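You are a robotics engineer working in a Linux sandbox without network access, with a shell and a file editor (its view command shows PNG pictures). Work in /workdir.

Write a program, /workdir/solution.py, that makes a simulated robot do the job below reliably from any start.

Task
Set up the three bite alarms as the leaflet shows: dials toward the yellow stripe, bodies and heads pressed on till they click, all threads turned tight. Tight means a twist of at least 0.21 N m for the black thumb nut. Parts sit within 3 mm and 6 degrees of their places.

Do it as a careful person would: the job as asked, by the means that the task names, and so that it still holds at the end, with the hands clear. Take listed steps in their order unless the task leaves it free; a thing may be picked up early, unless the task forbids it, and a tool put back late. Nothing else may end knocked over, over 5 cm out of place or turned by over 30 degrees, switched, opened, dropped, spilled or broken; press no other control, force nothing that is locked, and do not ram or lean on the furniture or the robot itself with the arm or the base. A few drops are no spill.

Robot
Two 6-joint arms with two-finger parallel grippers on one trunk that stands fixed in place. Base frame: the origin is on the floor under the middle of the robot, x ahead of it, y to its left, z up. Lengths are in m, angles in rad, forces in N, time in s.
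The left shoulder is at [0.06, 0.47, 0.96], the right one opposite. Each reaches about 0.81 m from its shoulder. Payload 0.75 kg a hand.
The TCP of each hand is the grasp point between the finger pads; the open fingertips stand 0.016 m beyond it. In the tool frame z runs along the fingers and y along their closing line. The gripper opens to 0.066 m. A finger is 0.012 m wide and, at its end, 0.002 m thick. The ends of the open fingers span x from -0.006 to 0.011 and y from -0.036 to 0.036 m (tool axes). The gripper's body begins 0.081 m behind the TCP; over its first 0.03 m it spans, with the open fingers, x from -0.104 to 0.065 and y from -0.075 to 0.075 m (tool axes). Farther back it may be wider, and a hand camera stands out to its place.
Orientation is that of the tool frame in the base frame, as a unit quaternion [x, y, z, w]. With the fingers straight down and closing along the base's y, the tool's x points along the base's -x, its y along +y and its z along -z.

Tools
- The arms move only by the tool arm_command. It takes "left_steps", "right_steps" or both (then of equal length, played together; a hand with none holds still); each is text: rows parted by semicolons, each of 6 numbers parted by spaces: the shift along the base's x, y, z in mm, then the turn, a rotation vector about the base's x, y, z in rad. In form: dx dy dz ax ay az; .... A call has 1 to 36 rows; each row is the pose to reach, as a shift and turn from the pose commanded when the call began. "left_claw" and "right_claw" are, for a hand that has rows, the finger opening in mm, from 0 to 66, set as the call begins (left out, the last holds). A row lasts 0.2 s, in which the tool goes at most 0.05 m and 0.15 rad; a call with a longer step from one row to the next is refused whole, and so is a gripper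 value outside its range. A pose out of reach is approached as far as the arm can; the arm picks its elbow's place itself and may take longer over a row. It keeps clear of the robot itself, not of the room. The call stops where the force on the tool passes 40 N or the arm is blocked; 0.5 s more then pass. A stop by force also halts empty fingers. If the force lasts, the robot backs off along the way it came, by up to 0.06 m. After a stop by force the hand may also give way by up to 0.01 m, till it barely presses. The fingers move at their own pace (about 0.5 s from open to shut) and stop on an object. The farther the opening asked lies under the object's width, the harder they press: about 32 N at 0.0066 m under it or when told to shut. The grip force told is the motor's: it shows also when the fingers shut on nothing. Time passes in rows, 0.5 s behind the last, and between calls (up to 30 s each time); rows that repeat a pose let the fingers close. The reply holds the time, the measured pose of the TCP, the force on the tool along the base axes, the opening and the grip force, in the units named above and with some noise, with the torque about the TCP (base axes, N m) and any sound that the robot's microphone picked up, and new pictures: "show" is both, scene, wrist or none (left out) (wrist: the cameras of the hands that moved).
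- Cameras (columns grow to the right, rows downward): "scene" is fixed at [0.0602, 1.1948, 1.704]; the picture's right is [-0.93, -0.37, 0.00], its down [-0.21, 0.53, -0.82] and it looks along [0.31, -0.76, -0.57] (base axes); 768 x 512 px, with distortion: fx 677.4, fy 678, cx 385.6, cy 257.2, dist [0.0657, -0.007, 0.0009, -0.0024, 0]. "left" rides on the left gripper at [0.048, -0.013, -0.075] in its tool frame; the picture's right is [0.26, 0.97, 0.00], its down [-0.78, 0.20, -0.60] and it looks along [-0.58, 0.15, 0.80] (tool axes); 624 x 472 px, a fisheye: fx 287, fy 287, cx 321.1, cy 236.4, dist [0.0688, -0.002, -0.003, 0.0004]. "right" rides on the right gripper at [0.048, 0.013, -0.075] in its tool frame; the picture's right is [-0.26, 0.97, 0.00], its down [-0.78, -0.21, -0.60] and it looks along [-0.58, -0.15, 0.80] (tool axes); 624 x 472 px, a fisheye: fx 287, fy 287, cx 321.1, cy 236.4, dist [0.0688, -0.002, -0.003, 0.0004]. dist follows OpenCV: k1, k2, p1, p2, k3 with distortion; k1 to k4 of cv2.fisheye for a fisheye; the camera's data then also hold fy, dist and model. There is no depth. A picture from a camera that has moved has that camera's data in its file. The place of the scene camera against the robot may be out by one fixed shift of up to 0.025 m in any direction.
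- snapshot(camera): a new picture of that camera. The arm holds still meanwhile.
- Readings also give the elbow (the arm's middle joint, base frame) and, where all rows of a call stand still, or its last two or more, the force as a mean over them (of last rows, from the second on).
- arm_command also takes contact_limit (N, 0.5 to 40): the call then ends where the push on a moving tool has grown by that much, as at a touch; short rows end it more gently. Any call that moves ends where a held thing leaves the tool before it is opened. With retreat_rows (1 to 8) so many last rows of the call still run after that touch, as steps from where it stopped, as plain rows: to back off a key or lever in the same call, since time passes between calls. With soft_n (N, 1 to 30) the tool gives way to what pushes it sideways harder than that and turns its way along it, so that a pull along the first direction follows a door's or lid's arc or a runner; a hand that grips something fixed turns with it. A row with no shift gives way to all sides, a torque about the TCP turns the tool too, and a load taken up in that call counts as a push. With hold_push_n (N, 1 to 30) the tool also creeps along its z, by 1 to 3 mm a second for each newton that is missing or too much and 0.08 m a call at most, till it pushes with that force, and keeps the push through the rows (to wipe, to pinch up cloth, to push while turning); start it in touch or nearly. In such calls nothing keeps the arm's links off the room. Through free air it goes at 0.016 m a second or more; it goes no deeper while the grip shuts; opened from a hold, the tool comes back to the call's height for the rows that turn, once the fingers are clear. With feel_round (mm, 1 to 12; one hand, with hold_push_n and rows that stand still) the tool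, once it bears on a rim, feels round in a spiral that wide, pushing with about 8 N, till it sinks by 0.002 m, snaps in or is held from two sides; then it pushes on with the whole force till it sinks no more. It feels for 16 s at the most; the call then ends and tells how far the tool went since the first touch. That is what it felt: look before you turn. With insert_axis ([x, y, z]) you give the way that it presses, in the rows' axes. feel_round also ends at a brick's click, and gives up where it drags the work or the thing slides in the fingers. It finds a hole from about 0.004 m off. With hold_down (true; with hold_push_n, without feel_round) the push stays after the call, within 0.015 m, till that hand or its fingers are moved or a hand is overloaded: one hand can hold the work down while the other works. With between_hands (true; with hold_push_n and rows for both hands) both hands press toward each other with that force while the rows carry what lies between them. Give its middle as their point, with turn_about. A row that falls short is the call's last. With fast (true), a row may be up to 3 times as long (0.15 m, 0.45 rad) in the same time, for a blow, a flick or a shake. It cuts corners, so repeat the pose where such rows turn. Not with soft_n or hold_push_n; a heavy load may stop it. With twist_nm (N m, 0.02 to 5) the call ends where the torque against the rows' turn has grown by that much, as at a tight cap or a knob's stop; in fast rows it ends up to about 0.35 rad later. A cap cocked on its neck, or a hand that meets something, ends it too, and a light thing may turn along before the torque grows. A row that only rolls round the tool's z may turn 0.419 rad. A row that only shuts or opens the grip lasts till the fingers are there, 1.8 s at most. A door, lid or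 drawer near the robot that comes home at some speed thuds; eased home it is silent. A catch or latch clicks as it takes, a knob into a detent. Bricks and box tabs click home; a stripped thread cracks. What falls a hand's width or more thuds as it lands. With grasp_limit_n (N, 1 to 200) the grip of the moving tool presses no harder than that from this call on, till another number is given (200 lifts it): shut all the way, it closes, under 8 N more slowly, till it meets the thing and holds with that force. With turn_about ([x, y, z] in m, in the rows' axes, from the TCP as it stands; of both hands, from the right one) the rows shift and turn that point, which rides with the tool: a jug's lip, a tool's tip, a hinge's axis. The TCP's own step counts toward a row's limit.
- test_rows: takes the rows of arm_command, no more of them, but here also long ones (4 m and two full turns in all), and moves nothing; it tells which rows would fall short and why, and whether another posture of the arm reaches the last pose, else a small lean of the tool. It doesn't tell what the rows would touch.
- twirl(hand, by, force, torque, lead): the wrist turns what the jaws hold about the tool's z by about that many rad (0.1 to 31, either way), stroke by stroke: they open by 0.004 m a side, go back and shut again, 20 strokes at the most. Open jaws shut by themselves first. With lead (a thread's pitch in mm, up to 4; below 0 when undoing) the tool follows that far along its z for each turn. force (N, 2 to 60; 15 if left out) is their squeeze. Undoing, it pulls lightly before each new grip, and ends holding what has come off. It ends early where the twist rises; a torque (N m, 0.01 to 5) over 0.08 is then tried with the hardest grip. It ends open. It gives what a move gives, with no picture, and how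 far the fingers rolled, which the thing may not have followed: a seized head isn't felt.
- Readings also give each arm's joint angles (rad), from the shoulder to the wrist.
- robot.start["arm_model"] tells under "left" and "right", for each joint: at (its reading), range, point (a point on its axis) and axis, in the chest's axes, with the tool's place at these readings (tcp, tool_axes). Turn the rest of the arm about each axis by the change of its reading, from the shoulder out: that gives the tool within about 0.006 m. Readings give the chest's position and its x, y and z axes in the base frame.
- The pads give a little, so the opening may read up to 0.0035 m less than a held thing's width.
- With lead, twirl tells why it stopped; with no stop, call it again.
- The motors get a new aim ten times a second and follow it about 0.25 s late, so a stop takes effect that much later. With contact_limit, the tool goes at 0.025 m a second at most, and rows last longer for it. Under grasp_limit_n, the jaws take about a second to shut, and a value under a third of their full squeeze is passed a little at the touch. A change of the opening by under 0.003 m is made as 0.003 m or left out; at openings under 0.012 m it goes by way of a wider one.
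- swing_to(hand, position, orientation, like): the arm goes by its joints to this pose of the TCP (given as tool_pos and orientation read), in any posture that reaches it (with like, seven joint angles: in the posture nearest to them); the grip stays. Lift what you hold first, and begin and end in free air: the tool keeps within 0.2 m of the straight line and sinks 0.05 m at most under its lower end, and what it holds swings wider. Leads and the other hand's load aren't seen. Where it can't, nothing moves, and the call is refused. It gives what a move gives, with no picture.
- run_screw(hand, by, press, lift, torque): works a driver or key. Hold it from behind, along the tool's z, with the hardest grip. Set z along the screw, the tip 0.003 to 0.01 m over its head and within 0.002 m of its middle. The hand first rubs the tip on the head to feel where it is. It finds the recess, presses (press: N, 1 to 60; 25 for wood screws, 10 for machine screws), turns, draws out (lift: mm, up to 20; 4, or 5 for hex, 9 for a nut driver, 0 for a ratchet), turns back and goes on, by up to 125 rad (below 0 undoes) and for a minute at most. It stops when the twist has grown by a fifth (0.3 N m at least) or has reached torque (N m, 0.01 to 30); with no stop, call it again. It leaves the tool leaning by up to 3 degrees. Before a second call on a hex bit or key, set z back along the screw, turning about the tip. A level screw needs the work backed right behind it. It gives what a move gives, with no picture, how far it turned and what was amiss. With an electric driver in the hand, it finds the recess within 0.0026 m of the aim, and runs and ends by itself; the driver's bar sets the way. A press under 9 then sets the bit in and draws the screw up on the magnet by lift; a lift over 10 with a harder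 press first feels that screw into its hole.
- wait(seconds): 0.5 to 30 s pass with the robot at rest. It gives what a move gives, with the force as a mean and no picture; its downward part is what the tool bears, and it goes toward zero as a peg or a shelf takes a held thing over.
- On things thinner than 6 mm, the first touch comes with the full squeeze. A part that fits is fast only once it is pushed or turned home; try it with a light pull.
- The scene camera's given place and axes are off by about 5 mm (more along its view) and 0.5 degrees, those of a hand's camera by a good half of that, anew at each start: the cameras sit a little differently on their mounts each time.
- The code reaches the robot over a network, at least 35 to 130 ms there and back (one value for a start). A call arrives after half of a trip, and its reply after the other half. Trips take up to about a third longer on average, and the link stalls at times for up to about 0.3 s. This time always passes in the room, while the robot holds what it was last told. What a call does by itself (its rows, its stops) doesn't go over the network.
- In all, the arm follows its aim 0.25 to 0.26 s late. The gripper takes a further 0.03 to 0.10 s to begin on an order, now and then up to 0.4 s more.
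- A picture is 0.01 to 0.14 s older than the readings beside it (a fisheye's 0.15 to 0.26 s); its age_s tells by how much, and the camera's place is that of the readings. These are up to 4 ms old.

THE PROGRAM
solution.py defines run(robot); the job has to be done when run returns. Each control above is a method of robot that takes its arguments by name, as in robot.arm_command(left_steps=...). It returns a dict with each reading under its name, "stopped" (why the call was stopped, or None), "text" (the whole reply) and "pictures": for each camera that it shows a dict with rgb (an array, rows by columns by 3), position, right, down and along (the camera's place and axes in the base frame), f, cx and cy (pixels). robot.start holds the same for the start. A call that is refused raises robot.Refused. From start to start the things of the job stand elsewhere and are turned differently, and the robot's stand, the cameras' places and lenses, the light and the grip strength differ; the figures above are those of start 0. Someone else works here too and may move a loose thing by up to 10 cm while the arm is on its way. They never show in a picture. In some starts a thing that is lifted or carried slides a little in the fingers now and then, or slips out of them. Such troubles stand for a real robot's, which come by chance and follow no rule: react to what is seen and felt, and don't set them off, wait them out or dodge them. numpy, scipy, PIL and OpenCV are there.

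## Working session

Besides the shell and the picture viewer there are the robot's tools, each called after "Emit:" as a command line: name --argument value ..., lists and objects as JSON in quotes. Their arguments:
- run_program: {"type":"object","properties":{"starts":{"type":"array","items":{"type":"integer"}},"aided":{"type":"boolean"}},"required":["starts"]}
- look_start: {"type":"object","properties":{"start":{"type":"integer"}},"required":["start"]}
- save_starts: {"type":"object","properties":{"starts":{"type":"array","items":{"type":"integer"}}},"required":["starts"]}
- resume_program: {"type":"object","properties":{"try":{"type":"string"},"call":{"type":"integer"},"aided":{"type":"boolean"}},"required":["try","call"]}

Start 0 reads:
clock: 0.0
left_tool_pos: [0.3256, 0.14, 1.0163]
left_orientation: [0.0, 1.0, 0.004, -0.004]
left_ft_force: [0.2, -0.2, -0.3]
left_moment: [0.05, 0.03, -0.04]
left_finger_gap: 0.066
left_grasp_force: 0.0
left_joint angles: [0.894, 0.232, 0.0, 1.414, 0.0, 1.508, 0.892]
left_elbow: [0.1389, 0.3709, 1.2381]
right_tool_pos: [0.3413, -0.7015, 1.0562]
right_orientation: [0.0, 1.0, 0.012, -0.015]
right_ft_force: [0.4, 0.2, 0.6]
right_moment: [0.0, 0.0, -0.02]
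right_finger_gap: 0.066
right_grasp_force: 0.0
right_joint angles: [-0.688, 0.042, 0.0, 1.532, 0.0, 1.606, -0.688]
right_elbow: [0.1159, -0.516, 1.257]
chest position: [0.0, -0.0, 0.9602]
chest axes: [[1.0, 0.0, 0.0], [0.0, 1.0, 0.0], [0.0, 0.0, 1.0]]
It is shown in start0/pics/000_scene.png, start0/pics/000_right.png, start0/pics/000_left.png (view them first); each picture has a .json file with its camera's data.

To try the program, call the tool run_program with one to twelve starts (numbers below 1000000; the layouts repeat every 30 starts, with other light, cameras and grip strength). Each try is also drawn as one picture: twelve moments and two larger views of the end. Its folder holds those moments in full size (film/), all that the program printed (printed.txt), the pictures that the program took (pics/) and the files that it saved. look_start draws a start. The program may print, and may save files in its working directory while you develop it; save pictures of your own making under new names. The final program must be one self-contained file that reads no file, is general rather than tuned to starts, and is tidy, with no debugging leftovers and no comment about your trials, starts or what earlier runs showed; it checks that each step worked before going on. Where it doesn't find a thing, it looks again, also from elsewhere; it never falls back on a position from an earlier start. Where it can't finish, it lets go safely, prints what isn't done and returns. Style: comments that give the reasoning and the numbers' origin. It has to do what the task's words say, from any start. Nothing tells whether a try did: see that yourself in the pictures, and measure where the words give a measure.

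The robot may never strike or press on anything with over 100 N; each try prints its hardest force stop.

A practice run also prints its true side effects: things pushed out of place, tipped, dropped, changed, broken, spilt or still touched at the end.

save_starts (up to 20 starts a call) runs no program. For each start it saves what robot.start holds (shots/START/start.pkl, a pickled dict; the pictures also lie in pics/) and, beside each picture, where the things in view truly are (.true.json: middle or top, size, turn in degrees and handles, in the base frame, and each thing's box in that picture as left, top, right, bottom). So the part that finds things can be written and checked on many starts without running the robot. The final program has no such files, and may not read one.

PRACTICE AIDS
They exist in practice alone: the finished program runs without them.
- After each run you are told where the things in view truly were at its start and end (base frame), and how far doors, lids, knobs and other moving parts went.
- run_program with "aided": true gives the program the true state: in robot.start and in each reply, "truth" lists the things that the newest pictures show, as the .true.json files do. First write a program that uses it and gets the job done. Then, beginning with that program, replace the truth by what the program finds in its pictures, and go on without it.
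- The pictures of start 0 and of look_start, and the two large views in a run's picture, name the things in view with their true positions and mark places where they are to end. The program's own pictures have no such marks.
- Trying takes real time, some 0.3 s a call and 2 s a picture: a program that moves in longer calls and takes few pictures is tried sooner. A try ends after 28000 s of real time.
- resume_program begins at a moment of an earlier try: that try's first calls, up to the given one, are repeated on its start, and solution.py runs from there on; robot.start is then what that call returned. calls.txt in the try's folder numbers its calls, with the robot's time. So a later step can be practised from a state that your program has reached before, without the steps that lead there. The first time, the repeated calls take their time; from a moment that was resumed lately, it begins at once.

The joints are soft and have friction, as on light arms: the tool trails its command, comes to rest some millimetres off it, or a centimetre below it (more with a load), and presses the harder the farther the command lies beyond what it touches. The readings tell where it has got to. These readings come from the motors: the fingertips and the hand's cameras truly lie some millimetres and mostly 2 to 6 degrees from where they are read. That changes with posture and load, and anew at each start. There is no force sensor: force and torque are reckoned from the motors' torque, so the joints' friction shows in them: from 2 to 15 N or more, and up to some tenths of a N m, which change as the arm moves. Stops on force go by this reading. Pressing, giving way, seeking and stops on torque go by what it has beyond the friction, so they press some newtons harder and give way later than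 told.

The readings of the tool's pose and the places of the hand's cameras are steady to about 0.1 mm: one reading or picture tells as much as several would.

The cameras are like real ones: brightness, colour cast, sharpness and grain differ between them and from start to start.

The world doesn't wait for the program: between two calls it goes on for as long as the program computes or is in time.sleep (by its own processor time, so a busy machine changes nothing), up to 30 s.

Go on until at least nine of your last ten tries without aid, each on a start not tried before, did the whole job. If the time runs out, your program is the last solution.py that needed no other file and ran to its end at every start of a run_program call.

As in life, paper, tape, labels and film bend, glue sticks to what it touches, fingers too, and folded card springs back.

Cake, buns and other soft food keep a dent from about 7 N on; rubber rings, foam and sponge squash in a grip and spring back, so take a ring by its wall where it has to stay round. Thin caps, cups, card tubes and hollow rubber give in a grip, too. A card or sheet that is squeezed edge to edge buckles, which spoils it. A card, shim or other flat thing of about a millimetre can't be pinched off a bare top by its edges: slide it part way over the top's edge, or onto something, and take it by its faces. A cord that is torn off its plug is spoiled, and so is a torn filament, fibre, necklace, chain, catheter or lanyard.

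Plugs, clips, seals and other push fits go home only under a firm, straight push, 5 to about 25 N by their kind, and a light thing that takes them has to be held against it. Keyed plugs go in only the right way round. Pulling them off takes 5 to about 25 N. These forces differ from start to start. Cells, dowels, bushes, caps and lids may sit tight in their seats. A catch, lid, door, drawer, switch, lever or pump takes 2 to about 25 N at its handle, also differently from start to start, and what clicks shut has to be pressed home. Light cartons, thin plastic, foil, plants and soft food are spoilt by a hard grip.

```bash
cd /workdir; ls -laR . | head -50; cat start0/pics/*.json; nproc; free -g; python3 -V
```

```text
.:
total 16
drwxr-xr-x  4 agent agent 4096 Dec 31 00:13 .
drwxr-xr-x 22 root  root  4096 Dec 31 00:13 ..
drwxr-xr-x  2 agent agent 4096 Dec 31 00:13 pics
drwxr-xr-x  3 agent agent 4096 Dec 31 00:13 start0

./pics:
total 8
drwxr-xr-x 2 agent agent 4096 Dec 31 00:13 .
drwxr-xr-x 4 agent agent 4096 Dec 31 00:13 ..

./start0:
total 12
drwxr-xr-x 3 agent agent 4096 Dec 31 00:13 .
drwxr-xr-x 4 agent agent 4096 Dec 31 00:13 ..
drwxr-xr-x 2 agent agent 4096 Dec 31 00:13 pics

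./start0/pics:
total 1264
drwxr-xr-x 2 agent agent   4096 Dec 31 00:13 .
drwxr-xr-x 3 agent agent   4096 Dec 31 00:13 ..
-rw-r--r-- 1 agent agent    270 Jan  1  1970 000_left.json
-rw-r--r-- 1 agent agent 340195 Jan  1  1970 000_left.png
-rw-r--r-- 1 agent agent    274 Jan  1  1970 000_right.json
-rw-r--r-- 1 agent agent 320163 Jan  1  1970 000_right.png
-rw-r--r-- 1 agent agent    275 Jan  1  1970 000_scene.json
-rw-r--r-- 1 agent agent 605877 Jan  1  1970 000_scene.png
{"position": [0.2772, 0.1259, 1.0906], "right": [-0.2566, 0.9665, 0.0101], "down": [0.7799, 0.2009, 0.5929], "along": [0.571, 0.16, -0.8053], "f": 287.0, "cx": 321.1, "cy": 236.4, "fy": 287.0, "dist": [0.0688, -0.002, -0.003, 0.0004], "model": "fisheye", "age_s": 0.217}{"position": [0.2959, -0.6908, 1.1336], "right": [0.2563, 0.9664, 0.0147], "down": [0.7939, -0.2192, 0.5672], "along": [0.5515, -0.1337, -0.8234], "f": 287.0, "cx": 321.1, "cy": 236.4, "fy": 287.0, "dist": [0.0688, -0.002, -0.003, 0.0004], "model": "fisheye", "age_s": 0.16}{"position": [0.0602, 1.1948, 1.704], "right": [-0.9275, -0.3739, 0.0], "down": [-0.2129, 0.5282, -0.822], "along": [0.3073, -0.7624, -0.5695], "f": 677.4, "cx": 385.6, "cy": 257.2, "fy": 678.0, "dist": [0.0657, -0.007, 0.0009, -0.0024, 0], "model": "radial", "age_s": 0.039}2
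               total        used        free      shared  buff/cache   available
Mem:               3           0           3           0           0           3
Swap:              0           0           0
Python 3.13.15
```

View /workdir/start0/pics/000_scene.png

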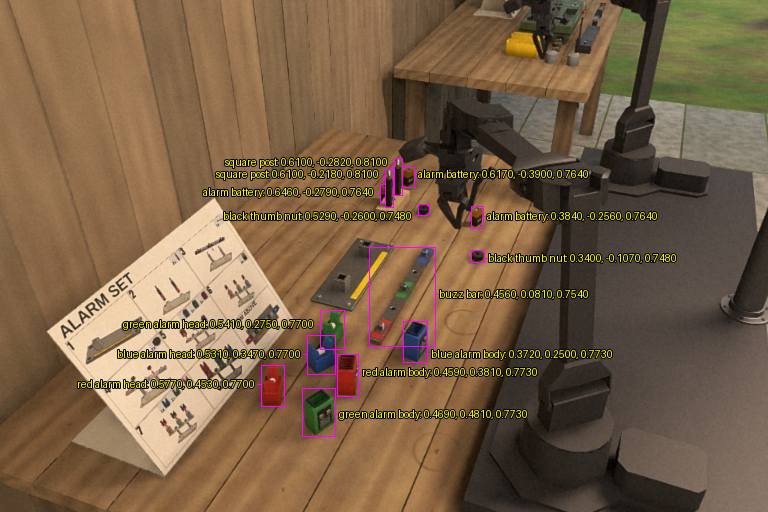

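View /workdir/start0/pics/000_right.png

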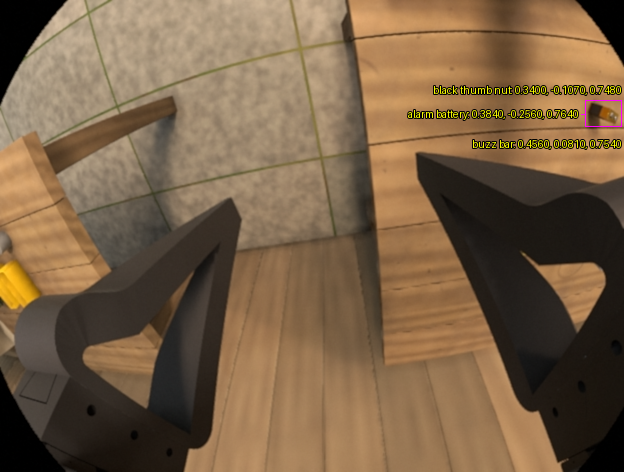

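View /workdir/start0/pics/000_left.png

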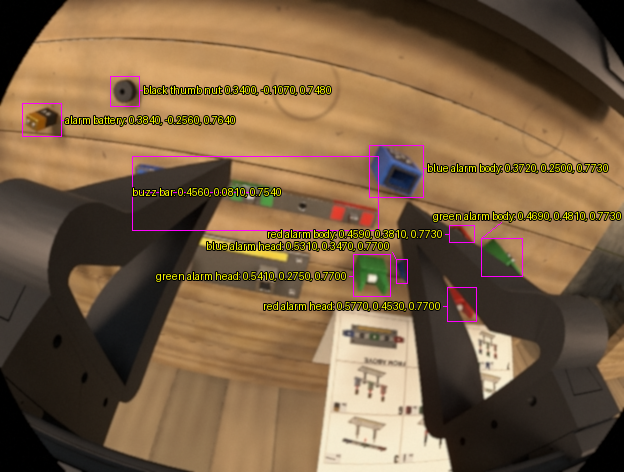

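Emit:
save_starts --starts '[0,1,2,3,4,5,6,7,8,9,10,11,12,13,14,15,16,17,18,19]'

```text
shots/0: start.pkl, pics/000_scene.true.json, pics/000_right.true.json, pics/000_left.true.json
shots/1: start.pkl, pics/000_scene.true.json, pics/000_right.true.json, pics/000_left.true.json
shots/2: start.pkl, pics/000_scene.true.json, pics/000_right.true.json, pics/000_left.true.json
shots/3: start.pkl, pics/000_scene.true.json, pics/000_right.true.json, pics/000_left.true.json
shots/4: start.pkl, pics/000_scene.true.json, pics/000_right.true.json, pics/000_left.true.json
shots/5: start.pkl, pics/000_scene.true.json, pics/000_right.true.json, pics/000_left.true.json
shots/6: start.pkl, pics/000_scene.true.json, pics/000_right.true.json, pics/000_left.true.json
shots/7: start.pkl, pics/000_scene.true.json, pics/000_right.true.json, pics/000_left.true.json
shots/8: start.pkl, pics/000_scene.true.json, pics/000_right.true.json, pics/000_left.true.json
shots/9: start.pkl, pics/000_scene.true.json, pics/000_right.true.json, pics/000_left.true.json
shots/10: start.pkl, pics/000_scene.true.json, pics/000_right.true.json, pics/000_left.true.json
shots/11: start.pkl, pics/000_scene.true.json, pics/000_right.true.json, pics/000_left.true.json
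shots/12: start.pkl, pics/000_scene.true.json, pics/000_right.true.json, pics/000_left.true.json
shots/13: start.pkl, pics/000_scene.true.json, pics/000_right.true.json, pics/000_left.true.json
shots/14: start.pkl, pics/000_scene.true.json, pics/000_right.true.json, pics/000_left.true.json
shots/15: start.pkl, pics/000_scene.true.json, pics/000_right.true.json, pics/000_left.true.json
shots/16: start.pkl, pics/000_scene.true.json, pics/000_right.true.json, pics/000_left.true.json
shots/17: start.pkl, pics/000_scene.true.json, pics/000_right.true.json, pics/000_left.true.json
shots/18: start.pkl, pics/000_scene.true.json, pics/000_right.true.json, pics/000_left.true.json
shots/19: start.pkl, pics/000_scene.true.json, pics/000_right.true.json, pics/000_left.true.json
```

```bash
cd /workdir; ls -R shots | head -40; cat shots/0/pics/*scene*.true.json; pip list 2>/dev/null
```

```text
shots:
0
1
10
11
12
13
14
15
16
17
18
19
2
3
4
5
6
7
8
9

shots/0:
pics
start.pkl

shots/0/pics:
000_left.json
000_left.png
000_left.true.json
000_right.json
000_right.png
000_right.true.json
000_scene.json
000_scene.png
000_scene.true.json

shots/1:
pics
start.pkl
{"time_s": 0.0, "things": [{"name": "square post", "centre": [0.61, -0.218, 0.81], "size": [0.016, 0.016, 0.128], "yaw": -90.0, "tilt": 0, "foot_top_z": [0.746, 0.874], "box": [385, 169, 393, 207]}, {"name": "square post", "centre": [0.61, -0.282, 0.81], "size": [0.016, 0.016, 0.128], "yaw": -90.0, "tilt": 0, "foot_top_z": [0.746, 0.874], "box": [394, 158, 402, 195]}, {"name": "buzz bar", "centre": [0.456, 0.081, 0.754], "size": [0.35, 0.026, 0.028], "yaw": -90.0, "tilt": 0, "foot_top_z": [0.74, 0.768], "box": [369, 247, 435, 346]}, {"name": "alarm battery", "centre": [0.384, -0.256, 0.764], "size": [0.026, 0.018, 0.048], "yaw": -110.0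, "tilt": 0, "foot_top_z": [0.74, 0.788], "box": [471, 206, 483, 228]}, {"name": "alarm battery", "centre": [0.646, -0.279, 0.764], "size": [0.026, 0.018, 0.048], "yaw": -81.0, "tilt": 0, "foot_top_z": [0.74, 0.788], "box": [380, 184, 385, 203]}, {"name": "alarm battery", "centre": [0.617, -0.39, 0.764], "size": [0.026, 0.018, 0.048], "yaw": -111.0, "tilt": 0, "foot_top_z": [0.74, 0.788], "box": [402, 167, 414, 187]}, {"name": "black thumb nut", "centre": [0.34, -0.107, 0.748], "size": [0.03, 0.03, 0.017], "yaw": -102.0, "tilt": 0, "foot_top_z": [0.74, 0.757], "box": [471, 250, 484, 262]}, {"name": "black thumb nut", "centre": [0.529, -0.26, 0.748], "size": [0.03, 0.03, 0.017], "yaw": -106.0, "tilt": 0, "foot_top_z": [0.74, 0.757], "box": [418, 204, 429, 215]}, {"name": "red alarm body", "centre": [0.459, 0.381, 0.773], "size": [0.044, 0.032, 0.066], "yaw": -72.0, "tilt": 0, "foot_top_z": [0.74, 0.806], "box": [337, 354, 358, 396]}, {"name": "red alarm head", "centre": [0.577, 0.453, 0.77], "size": [0.044, 0.032, 0.06], "yaw": -70.0, "tilt": 0, "foot_top_z": [0.74, 0.8], "box": [261, 365, 284, 406]}, {"name": "green alarm body", "centre": [0.469, 0.481, 0.773], "size": [0.044, 0.032, 0.066], "yaw": -116.0, "tilt": 0, "foot_top_z": [0.74, 0.806], "box": [302, 388, 335, 436]}, {"name": "green alarm head", "centre": [0.541, 0.275, 0.77], "size": [0.044, 0.032, 0.06], "yaw": -89.0, "tilt": 0, "foot_top_z": [0.74, 0.8], "box": [320, 310, 344, 349]}, {"name": "blue alarm body", "centre": [0.372, 0.25, 0.773], "size": [0.044, 0.032, 0.066], "yaw": -97.0, "tilt": 0, "foot_top_z": [0.74, 0.806], "box": [403, 321, 427, 362]}, {"name": "blue alarm head", "centre": [0.531, 0.347, 0.77], "size": [0.044, 0.032, 0.06], "yaw": -122.0, "tilt": 0, "foot_top_z": [0.74, 0.8], "box": [307, 335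, 335, 374]}]}
```

Emit:
save_starts --starts '[20,21,22,23,24,25,26,27,28,29]'

```text
shots/20: start.pkl, pics/000_scene.true.json, pics/000_right.true.json, pics/000_left.true.json
shots/21: start.pkl, pics/000_scene.true.json, pics/000_right.true.json, pics/000_left.true.json
shots/22: start.pkl, pics/000_scene.true.json, pics/000_right.true.json, pics/000_left.true.json
shots/23: start.pkl, pics/000_scene.true.json, pics/000_right.true.json, pics/000_left.true.json
shots/24: start.pkl, pics/000_scene.true.json, pics/000_right.true.json, pics/000_left.true.json
shots/25: start.pkl, pics/000_scene.true.json, pics/000_right.true.json, pics/000_left.true.json
shots/26: start.pkl, pics/000_scene.true.json, pics/000_right.true.json, pics/000_left.true.json
shots/27: start.pkl, pics/000_scene.true.json, pics/000_right.true.json, pics/000_left.true.json
shots/28: start.pkl, pics/000_scene.true.json, pics/000_right.true.json, pics/000_left.true.json
shots/29: start.pkl, pics/000_scene.true.json, pics/000_right.true.json, pics/000_left.true.json
```

View /tmp/a.png

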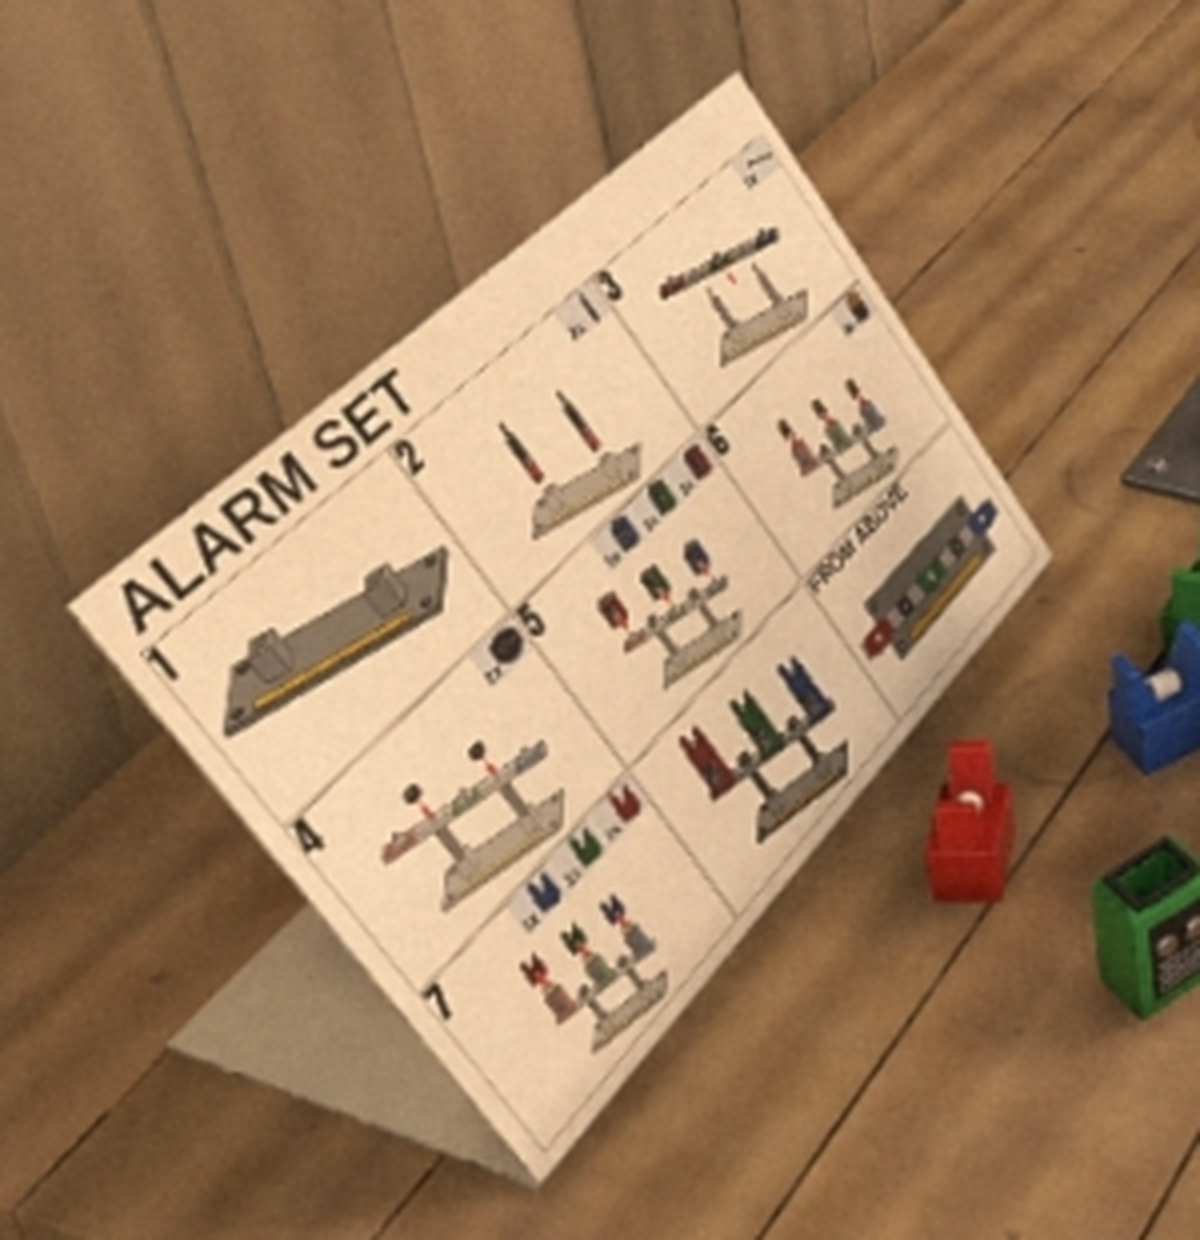

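View /tmp/b.png

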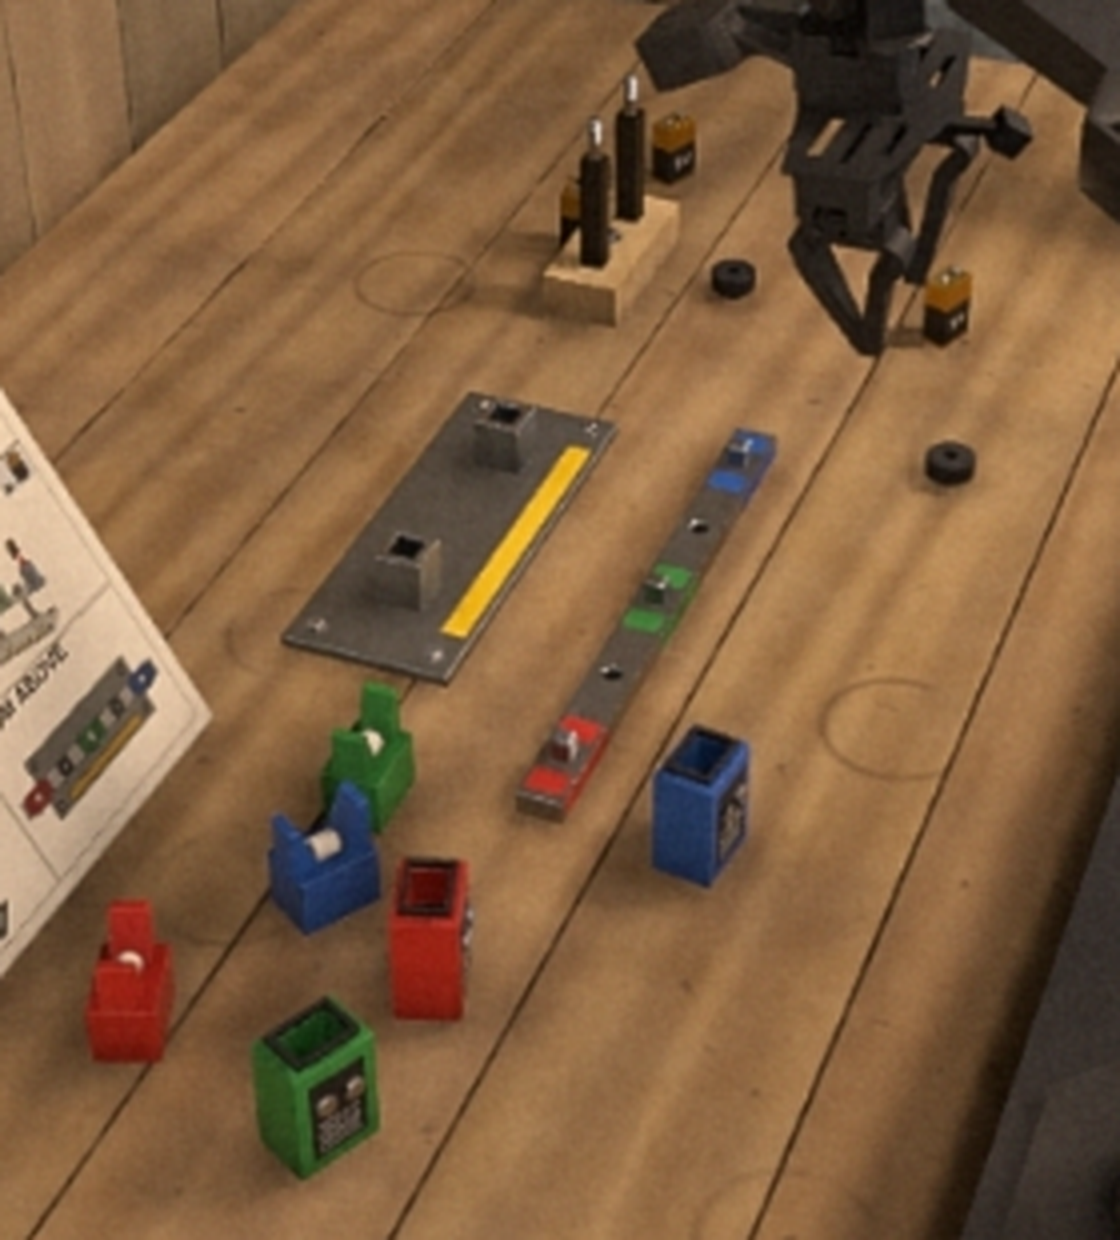

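```bash
cd /workdir; python3 -c "
import json,pickle
for s in range(30):
    T={}
    seen=set()
    for c in ['scene','left','right']:
        for t in json.load(open(f'shots/{s}/pics/000_{c}.true.json'))['things']:
            k=(t['name'],tuple(t['centre']))
            if k in seen: continue
            seen.add(k)
            T.setdefault(t['name'],[]).append(t)
    d=pickle.load(open(f'shots/{s}/start.pkl','rb'))
    out=[]
    for n,l in T.items():
        nn={'square post':'P','buzz bar':'BAR','alarm battery':'bat','black thumb nut':'nut'}.get(n, n[0]+n.split()[-1][0].upper())
        out.append(nn+':'+' '.join('%d,%d,%d'%(t['centre'][0]*1000,t['centre'][1]*1000,t['yaw']) for t in l))
    print(s,'z',T['buzz bar'][0]['foot_top_z'][0],'|'.join(out))
"
python3 -c "
from PIL import Image
W=Image.new('RGB',(768*2,512*3))
for i,s in enumerate([1,2,3,4,5,6]):
    W.paste(Image.open(f'/workdir/shots/{s}/pics/000_scene.png'),((i%2)*768,(i//2)*512))
W.save('/tmp/a.png')
"
```

```text
0 z 0.74 P:610,-218,-90 610,-282,-90|BAR:456,81,-90|bat:384,-256,-110 646,-279,-81 617,-390,-111|nut:340,-107,-102 529,-260,-106|rB:459,381,-72|rH:577,453,-70|gB:469,481,-116|gH:541,275,-89|bB:372,250,-97|bH:531,347,-122
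1 z 0.74 P:610,-218,-90 610,-282,-90|BAR:426,62,-73|bat:420,-248,-60 410,-305,-56 505,-411,-74|nut:395,-181,-119 453,-150,-96|rB:382,277,-122|rH:466,475,-102|gB:352,403,-113|gH:678,197,-123|bB:574,226,-76|bH:562,413,-73
2 z 0.74 P:610,-218,-90 610,-282,-90|BAR:408,23,-77|bat:516,-262,-101 670,-343,-52 517,-318,-91|nut:404,-196,-53 455,-325,-122|rB:366,377,-103|rH:509,503,-58|gB:486,429,-90|gH:610,239,-95|bB:509,251,-56|bH:554,331,-91
3 z 0.74 P:610,-218,-90 610,-282,-90|BAR:439,49,-114|bat:427,-232,-93 655,-337,-67 540,-382,-64|nut:564,-126,-110 566,-295,-72|rB:464,394,-72|rH:538,444,-106|gB:442,469,-75|gH:630,320,-67|bB:596,219,-83|bH:540,302,-104|lL:803,414,-94
4 z 0.74 P:610,-218,-90 610,-282,-90|BAR:424,71,-82|bat:511,-320,-94 659,-249,-80 552,-410,-112|nut:386,-137,-100 437,-197,-78|rB:338,296,-112|rH:583,490,-104|gB:499,396,-54|gH:528,236,-67|bB:435,305,-108|bH:588,338,-106
5 z 0.74 P:610,-218,-90 610,-282,-90|BAR:456,72,-66|bat:469,-389,-61 645,-413,-76 525,-296,-57|nut:373,-190,-55 499,-183,-76|rB:358,374,-81|rH:494,480,-100|gB:488,384,-66|gH:635,305,-72|bB:429,295,-115|bH:520,311,-91
6 z 0.74 P:610,-218,-90 610,-282,-90|BAR:429,22,-114|bat:503,-428,-54 555,-303,-125 673,-380,-67|nut:439,-219,-120 553,-194,-108|rB:401,338,-126|rH:480,489,-117|gB:493,421,-72|gH:564,244,-123|bB:473,323,-124|bH:554,329,-68
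7 z 0.74 P:610,-218,-90 610,-282,-90|BAR:409,18,-78|bat:572,-425,-124 566,-300,-69 584,-358,-75|nut:552,-228,-80 446,-313,-78|rB:354,310,-117|rH:596,459,-123|gB:344,427,-83|gH:615,235,-127|bB:488,329,-64|bH:523,398,-80
8 z 0.74 P:610,-218,-90 610,-282,-90|BAR:450,29,-114|bat:480,-372,-82 521,-331,-112 547,-269,-53|nut:584,-113,-51 350,-216,-100|rB:356,305,-103|rH:493,345,-80|gB:476,420,-93|gH:566,239,-83|bB:503,256,-73|bH:559,331,-81
9 z 0.74 P:610,-218,-90 610,-282,-90|BAR:428,19,-84|bat:567,-425,-124 413,-285,-90 737,-351,-109|nut:560,-245,-103 351,-272,-67|rB:504,390,-103|rH:483,488,-54|gB:406,454,-102|gH:618,229,-99|bB:513,185,-83|bH:609,418,-74
10 z 0.74 P:610,-218,-90 610,-282,-90|BAR:484,56,-81|bat:399,-319,-66 417,-266,-107 595,-385,-107|nut:341,-117,-101 357,-267,-106|rB:360,318,-58|rH:651,470,-86|gB:442,433,-125|gH:637,276,-88|bB:373,167,-124|bH:443,352,-57
11 z 0.74 P:610,-218,-90 610,-282,-90|BAR:495,43,-90|bat:483,-331,-74 591,-420,-62 730,-352,-119|nut:396,-156,-67 599,-145,-84|rB:468,370,-68|rH:523,474,-100|gB:343,363,-65|gH:603,239,-77|bB:409,229,-72|bH:634,305,-103
12 z 0.74 P:610,-218,-90 610,-282,-90|BAR:498,26,-75|bat:540,-316,-75 491,-366,-122 605,-348,-65|nut:401,-157,-59 526,-189,-71|rB:373,274,-98|rH:497,382,-82|gB:408,387,-56|gH:612,321,-87|bB:593,213,-81|bH:483,304,-123
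13 z 0.74 P:610,-168,-90 610,-232,-90|BAR:499,94,-99|bat:422,-352,-92 548,-264,-73 481,-345,-114|nut:419,-94,-77 413,-217,-108|rB:388,327,-100|rH:475,415,-127|gB:389,426,-97|gH:525,317,-117|bB:426,264,-86|bH:539,431,-89
14 z 0.74 P:610,-218,-90 610,-282,-90|BAR:448,78,-68|bat:529,-237,-77 538,-375,-127 483,-372,-92|nut:435,-176,-100 459,-244,-120|rB:379,369,-121|rH:518,366,-97|gB:482,430,-89|gH:595,306,-101|bB:331,164,-95|bH:574,372,-76
15 z 0.74 P:610,-168,-90 610,-232,-90|BAR:464,109,-91|bat:378,-241,-87 554,-215,-96 594,-341,-84|nut:472,-164,-80 359,-131,-102|rB:403,373,-100|rH:483,434,-117|gB:517,568,-96|gH:624,279,-82|bB:336,238,-68|bH:496,337,-54
16 z 0.74 P:610,-218,-90 610,-282,-90|BAR:435,29,-80|bat:394,-237,-94 671,-255,-71 714,-320,-52|nut:460,-187,-102 456,-322,-72|rB:369,325,-71|rH:574,485,-93|gB:494,504,-74|gH:540,287,-74|bB:475,252,-66|bH:523,401,-105
17 z 0.74 P:610,-218,-90 610,-282,-90|BAR:418,13,-96|bat:493,-389,-71 542,-312,-111 702,-250,-104|nut:515,-89,-127 413,-265,-57|rB:492,381,-118|rH:611,486,-52|gB:353,342,-117|gH:498,283,-76|bB:588,232,-85|bH:561,355,-96
18 z 0.74 P:610,-218,-90 610,-282,-90|BAR:447,27,-106|bat:428,-307,-82 523,-419,-113 568,-343,-115|nut:536,-195,-63 402,-259,-99|rB:351,354,-86|rH:636,369,-102|gB:453,433,-107|gH:475,281,-78|bB:343,171,-101|bH:550,320,-124
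19 z 0.74 P:610,-218,-90 610,-282,-90|BAR:432,74,-92|bat:437,-366,-108 565,-370,-70 571,-310,-94|nut:410,-135,-102 403,-264,-81|rB:357,341,-74|rH:450,346,-63|gB:497,449,-84|gH:507,289,-89|bB:340,250,-93|bH:569,345,-109
20 z 0.74 P:610,-218,-90 610,-282,-90|BAR:438,55,-113|bat:394,-302,-82 647,-334,-114 571,-369,-74|nut:564,-137,-76 383,-164,-96|rB:413,366,-124|rH:511,370,-116|gB:475,451,-97|gH:592,222,-113|bB:499,298,-126|bH:597,409,-85
21 z 0.74 P:610,-218,-90 610,-282,-90|BAR:439,4,-109|bat:420,-312,-67 441,-389,-112 715,-280,-92|nut:578,-166,-85 504,-326,-64|rB:454,364,-107|rH:499,462,-99|gB:357,453,-74|gH:578,233,-78|bB:477,247,-106|bH:548,350,-124
22 z 0.74 P:610,-218,-90 610,-282,-90|BAR:474,72,-72|bat:406,-327,-117 669,-394,-79 613,-413,-105|nut:545,-152,-61 459,-283,-115|rB:434,397,-117|rH:518,485,-86|gB:356,431,-114|gH:589,214,-85|bB:521,333,-87|bH:502,396,-85
23 z 0.74 P:610,-218,-90 610,-282,-90|BAR:464,14,-106|bat:477,-327,-89 524,-311,-80 674,-366,-85|nut:515,-192,-106 354,-149,-119|rB:402,392,-96|rH:525,461,-93|gB:508,380,-68|gH:461,244,-69|bB:381,249,-112|bH:597,273,-61
24 z 0.74 P:610,-218,-90 610,-282,-90|BAR:452,65,-107|bat:572,-318,-114 521,-293,-80 605,-419,-61|nut:390,-164,-87 377,-286,-110|rB:358,281,-108|rH:572,452,-94|gB:468,446,-96|gH:629,301,-101|bB:494,326,-120|bH:629,428,-103
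25 z 0.74 P:610,-218,-90 610,-282,-90|BAR:420,64,-79|bat:464,-340,-61 421,-378,-92 730,-398,-128|nut:495,-159,-65 529,-324,-52|rB:402,331,-101|rH:469,492,-78|gB:460,408,-53|gH:642,285,-65|bB:568,234,-91|bH:507,324,-126
26 z 0.74 P:610,-218,-90 610,-282,-90|BAR:453,60,-79|bat:493,-360,-73 541,-302,-64 657,-342,-110|nut:446,-214,-88 452,-275,-75|rB:405,359,-87|rH:648,497,-125|gB:488,444,-72|gH:588,238,-70|bB:332,179,-94|bH:575,391,-86
27 z 0.74 P:610,-218,-90 610,-282,-90|BAR:441,54,-72|bat:416,-270,-121 564,-315,-68 740,-264,-129|nut:481,-198,-98 349,-165,-53|rB:506,371,-106|rH:539,506,-119|gB:341,334,-80|gH:466,275,-115|bB:584,213,-99|bH:575,347,-77
28 z 0.74 P:610,-218,-90 610,-282,-90|BAR:409,31,-71|bat:417,-280,-110 513,-300,-111 516,-404,-69|nut:519,-116,-126 540,-225,-79|rB:384,276,-109|rH:555,498,-89|gB:432,390,-119|gH:552,273,-109|bB:473,260,-110|bH:512,352,-97
29 z 0.74 P:610,-218,-90 610,-282,-90|BAR:502,2,-91|bat:537,-302,-72 418,-316,-54 683,-354,-129|nut:359,-145,-52 377,-198,-86|rB:404,369,-100|rH:483,368,-82|gB:500,505,-55|gH:515,259,-60|bB:395,266,-62|bH:553,357,-95
```

View /tmp/a.png

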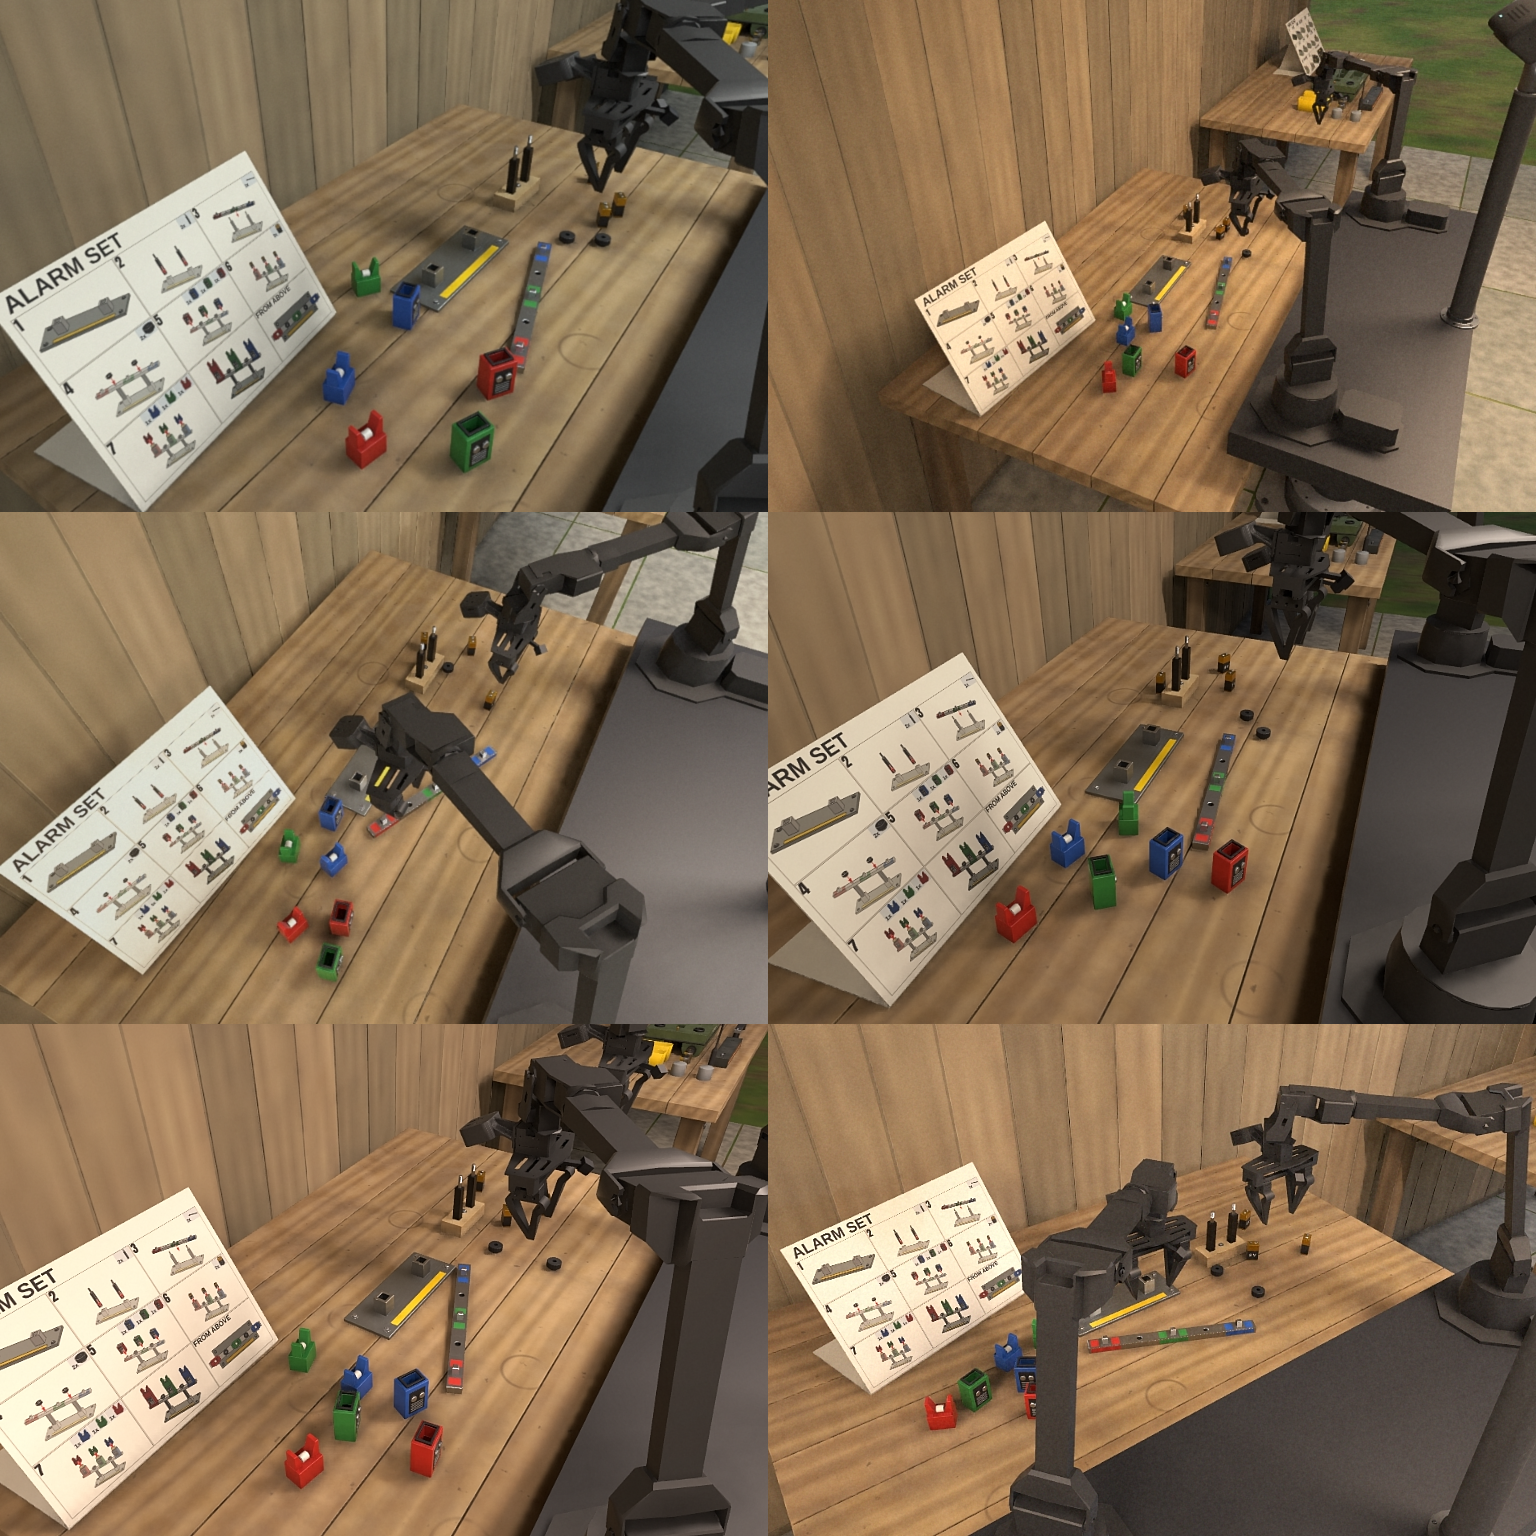

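```bash
mkdir -p /workdir/dev && cd /workdir && cat > dev/exlib.py <<'EOF'
import numpy as np, pickle, os, time, sys
from scipy.spatial.transform import Rotation as Rot
DOWN = np.diag([-1.,1,-1])
def Rz(a): return Rot.from_rotvec([0,0,a]).as_matrix()
def Ry(a): return Rot.from_rotvec([0,a,0]).as_matrix()
def Rx(a): return Rot.from_rotvec([a,0,0]).as_matrix()
LOG=[]
class Arm:
    def __init__(s, robot, h):
        s.r=robot; s.h=h; s.last=robot.start
        s.p=np.array(robot.start[h+'_tool_pos']); s.R=Rot.from_quat(robot.start[h+'_orientation']).as_matrix()
    def meas(s):
        return np.array(s.last[s.h+'_tool_pos']), Rot.from_quat(s.last[s.h+'_orientation']).as_matrix()
    def go(s,p,R=None,claw=None,step=0.04,hold=0,tag='',**kw):
        p=np.array(p,float); R=s.R if R is None else R
        d=p-s.p; w=Rot.from_matrix(R@s.R.T).as_rotvec()
        n=int(max(1,np.ceil(np.linalg.norm(d)/step),np.ceil(np.linalg.norm(w)/0.12)))
        rows=[np.r_[d*1000*k/n,w*k/n] for k in range(1,n+1)]
        rows+= [rows[-1]]*hold
        a={s.h+'_steps':';'.join(' '.join('%.4f'%v for v in r) for r in rows)}
        if claw is not None: a[s.h+'_claw']=claw
        r=s.r.arm_command(**a,**kw); s.last=r
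        s.p=p; s.R=R
        mp,mR=s.meas()
        print(s.h,tag,'t=%.1f'%r['clock'],'cmd',np.round(p*1000,1),'err',np.round((mp-p)*1000,1),'rot',np.round(np.degrees(Rot.from_matrix(mR@R.T).as_rotvec()),2),'F',r[s.h+'_ft_force'],'gap',r[s.h+'_finger_gap'],r['stopped'])
        LOG.append(dict(h=s.h,tag=tag,p=p,R=R,r=r))
        return r
def save(name='log.pkl'):
    pickle.dump(LOG,open(name,'wb'))
EOF
cat > dev/ex1.py <<'EOF'
def run(robot):
    print(os.getcwd(), sys.version, os.cpu_count(), os.path.exists('/workdir/dev/exlib.py'), [m for m in dir(robot) if m[0]!='_'])
    L=Arm(robot,'left'); R=Arm(robot,'right')
    r=L.go([0.55,0.40,1.02],DOWN,show='wrist'); print(r['text'])
    L.go([0.66,0.50,0.99],DOWN,show='wrist')
    L.go([0.66,0.34,0.99],DOWN,show='wrist')
    L.go([0.70,0.41,0.96],DOWN,show='wrist')
    L.go([0.66,0.41,0.92],DOWN,show='wrist')
    L.go([0.66,0.32,0.92],DOWN,show='wrist')
    L.go([0.66,0.50,0.92],DOWN,show='wrist')
    L.go([0.50,0.40,0.90],DOWN,show='wrist')
    L.go([0.44,0.38,0.84],DOWN,show='wrist')
    L.go([0.36,0.25,0.84],DOWN,show='wrist')
    L.go([0.52,0.275,0.84],DOWN,show='wrist')
    L.go([0.52,0.05,0.90],DOWN,show='wrist')
    L.go([0.57,0.11,0.81],DOWN,show='wrist')
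    L.go([0.44,0.15,0.80],DOWN,show='wrist')
    L.go([0.44,0.08,0.79],DOWN,show='wrist')
    L.go([0.40,0.35,1.0],DOWN,show='wrist')
    R.go([0.45,-0.3,1.0],DOWN,show='wrist')
    R.go([0.56,-0.25,0.90],DOWN,show='wrist')
    R.go([0.38,-0.256,0.82],DOWN,show='wrist')
    R.go([0.34,-0.107,0.80],DOWN,show='wrist')
    R.go([0.34,-0.107,0.80],DOWN,show='wrist',claw=30)
    R.go([0.34,-0.107,0.80],DOWN,show='wrist',claw=0,hold=3)
    R.go([0.52,0.05,0.90],DOWN,show='both',claw=66)
    save()
EOF
cat dev/exlib.py dev/ex1.py > solution.py
```

```text
(no output)
```

Emit:
run_program --starts '[0]' --aided true

```text
start 0: the program ran to its end; ended at 34 s after 23 calls; force stops 0; side effects: none; picture: runs/003_start0/film.png
truly, at the start (base frame, m): square post middle [0.61, -0.218, 0.81], turned -90.0 degrees; square post middle [0.61, -0.282, 0.81], turned -90.0 degrees; buzz bar middle [0.456, 0.081, 0.754], turned -90.0 degrees; alarm battery middle [0.384, -0.256, 0.764], turned -110.0 degrees; alarm battery middle [0.646, -0.279, 0.764], turned -81.0 degrees; alarm battery middle [0.617, -0.39, 0.764], turned -111.0 degrees; black thumb nut middle [0.34, -0.107, 0.748], turned -102.0 degrees; black thumb nut middle [0.529, -0.26, 0.748], turned -106.0 degrees; red alarm body middle [0.459, 0.381, 0.773], turned -72.0 degrees; red alarm head middle [0.577, 0.453, 0.77], turned -70.0 degrees; green alarm body middle [0.469, 0.481, 0.773], turned -116.0 degrees; green alarm head middle [0.541, 0.275, 0.77], turned -89.0 degrees; blue alarm body middle [0.372, 0.25, 0.773], turned -97.0 degrees; blue alarm head middle [0.531, 0.347, 0.77], turned -122.0 degrees
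truly, at the end (base frame, m): square post middle [0.61, -0.218, 0.81], turned -90.0 degrees; square post middle [0.61, -0.282, 0.81], turned -90.0 degrees; buzz bar middle [0.456, 0.081, 0.754], turned -90.0 degrees; alarm battery middle [0.384, -0.256, 0.764], turned -110.0 degrees; alarm battery middle [0.646, -0.279, 0.764], turned -81.0 degrees; black thumb nut middle [0.34, -0.107, 0.748], turned -102.0 degrees; black thumb nut middle [0.529, -0.26, 0.748], turned -106.0 degrees; red alarm body middle [0.459, 0.381, 0.773], turned -72.0 degrees; red alarm head middle [0.577, 0.453, 0.77], turned -70.0 degrees; green alarm body middle [0.469, 0.481, 0.773], turned -116.0 degrees; green alarm head middle [0.541, 0.275, 0.77], turned -89.0 degrees; blue alarm body middle [0.372, 0.25, 0.773], turned -97.0 degrees; blue alarm head middle [0.531, 0.347, 0.77], turned -122.0 degrees
 0.23  0.23] F [-13.2, 1.3, -4.2] gap 0.066 None
left  t=4.5 cmd [660. 340. 990.] err [-45.4  75.   11.8] rot [-0.69 -0.46  0.11] F [-0.2, 0.9, 1.7] gap 0.066 None
left  t=5.3 cmd [700. 410. 960.] err [-84.2   9.9  36.2] rot [-0.69  0.    0.23] F [-3.7, 0.0, 1.5] gap 0.066 None
left  t=6.4 cmd [660. 410. 920.] err [-81.6  12.7  18.6] rot [-0.57  1.95  0.46] F [16.9, -0.7, 2.0] gap 0.066 None
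left  t=7.6 cmd [660. 320. 920.] err [-83.3  14.8  35.1] rot [-0.69  0.    0.11] F [-17.2, 4.3, -3.4] gap 0.066 None
left  t=9.2 cmd [660. 500. 920.] err [-85.2   7.3  17.5] rot [-1.03  1.95  0.11] F [6.6, 0.4, -2.1] gap 0.066 None
left  t=10.8 cmd [500. 400. 900.] err [-83.1  11.7  30. ] rot [-0.34  1.26  0.11] F [10.2, -1.2, 0.5] gap 0.066 None
left  t=12.0 cmd [440. 380. 840.] err [-83.9  13.7  34.6] rot [-0.23  1.03  0.11] F [8.4, -1.7, -1.6] gap 0.066 None
left  t=13.4 cmd [360. 250. 840.] err [-87.5  18.2  35.5] rot [0.34 0.46 0.34] F [-2.6, 3.2, -3.5] gap 0.066 None
left  t=15.0 cmd [520. 275. 840.] err [-91.2   9.9  37.8] rot [-0.34 -0.23  0.  ] F [-9.3, 4.4, -0.1] gap 0.066 None
left  t=16.8 cmd [520.  50. 900.] err [-85.5  12.8  34.3] rot [-0.23 -0.11  0.11] F [-11.3, 12.2, -3.7] gap 0.066 None
left  t=18.0 cmd [570. 110. 810.] err [-87.    9.8  41.5] rot [-0.46 -0.57  0.23] F [1.8, -2.5, 2.8] gap 0.066 None
left  t=19.4 cmd [440. 150. 800.] err [-84.8  15.3  26.4] rot [1.03 0.92 0.23] F [7.8, -8.0, -3.4] gap 0.066 None
left  t=20.4 cmd [440.  80. 790.] err [-87.5  15.8  37.9] rot [-0.34 -0.34  0.23] F [-6.1, 8.3, 1.0] gap 0.066 None
left  t=22.7 cmd [ 400.  350. 1000.] err [-84.2   9.8  32.6] rot [0.   0.57 0.  ] F [3.3, -1.8, -1.6] gap 0.066 None
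right  t=25.5 cmd [ 450. -300. 1000.] err [-1.6 -0.7  1.4] rot [-0.8   0.   -0.23] F [-7.8, -1.9, -3.6] gap 0.066 None
right  t=26.9 cmd [ 560. -250.  900.] err [-2.6 -1.   0.3] rot [-1.03  0.   -0.34] F [-12.8, -6.1, -0.9] gap 0.066 None
right  t=28.5 cmd [ 380. -256.  820.] err [-4.3 -5.  -8.2] rot [-1.95  1.26 -0.34] F [6.8, 4.0, -4.0] gap 0.066 None
right  t=29.9 cmd [ 340. -107.  800.] err [-0.3 -6.   3.2] rot [-1.26 -0.46 -0.23] F [-4.5, -7.1, 1.6] gap 0.066 None
right  t=30.9 cmd [ 340. -107.  800.] err [-0.1 -4.2  2.8] rot [-1.15 -0.34 -0.34] F [-5.3, -6.8, 1.5] gap 0.03 None
right  t=32.5 cmd [ 340. -107.  800.] err [-0.3 -3.7  2.8] rot [-1.15 -0.23 -0.34] F [-3.4, -5.8, 1.6] gap 0.0 None
right  t=34.2 cmd [520.  50. 900.] err [-78.3 -63.9 -42.1] rot [-1.26 -0.23 -0.11] F [-2.8, -4.3, 1.9] gap 0.0658 None
```

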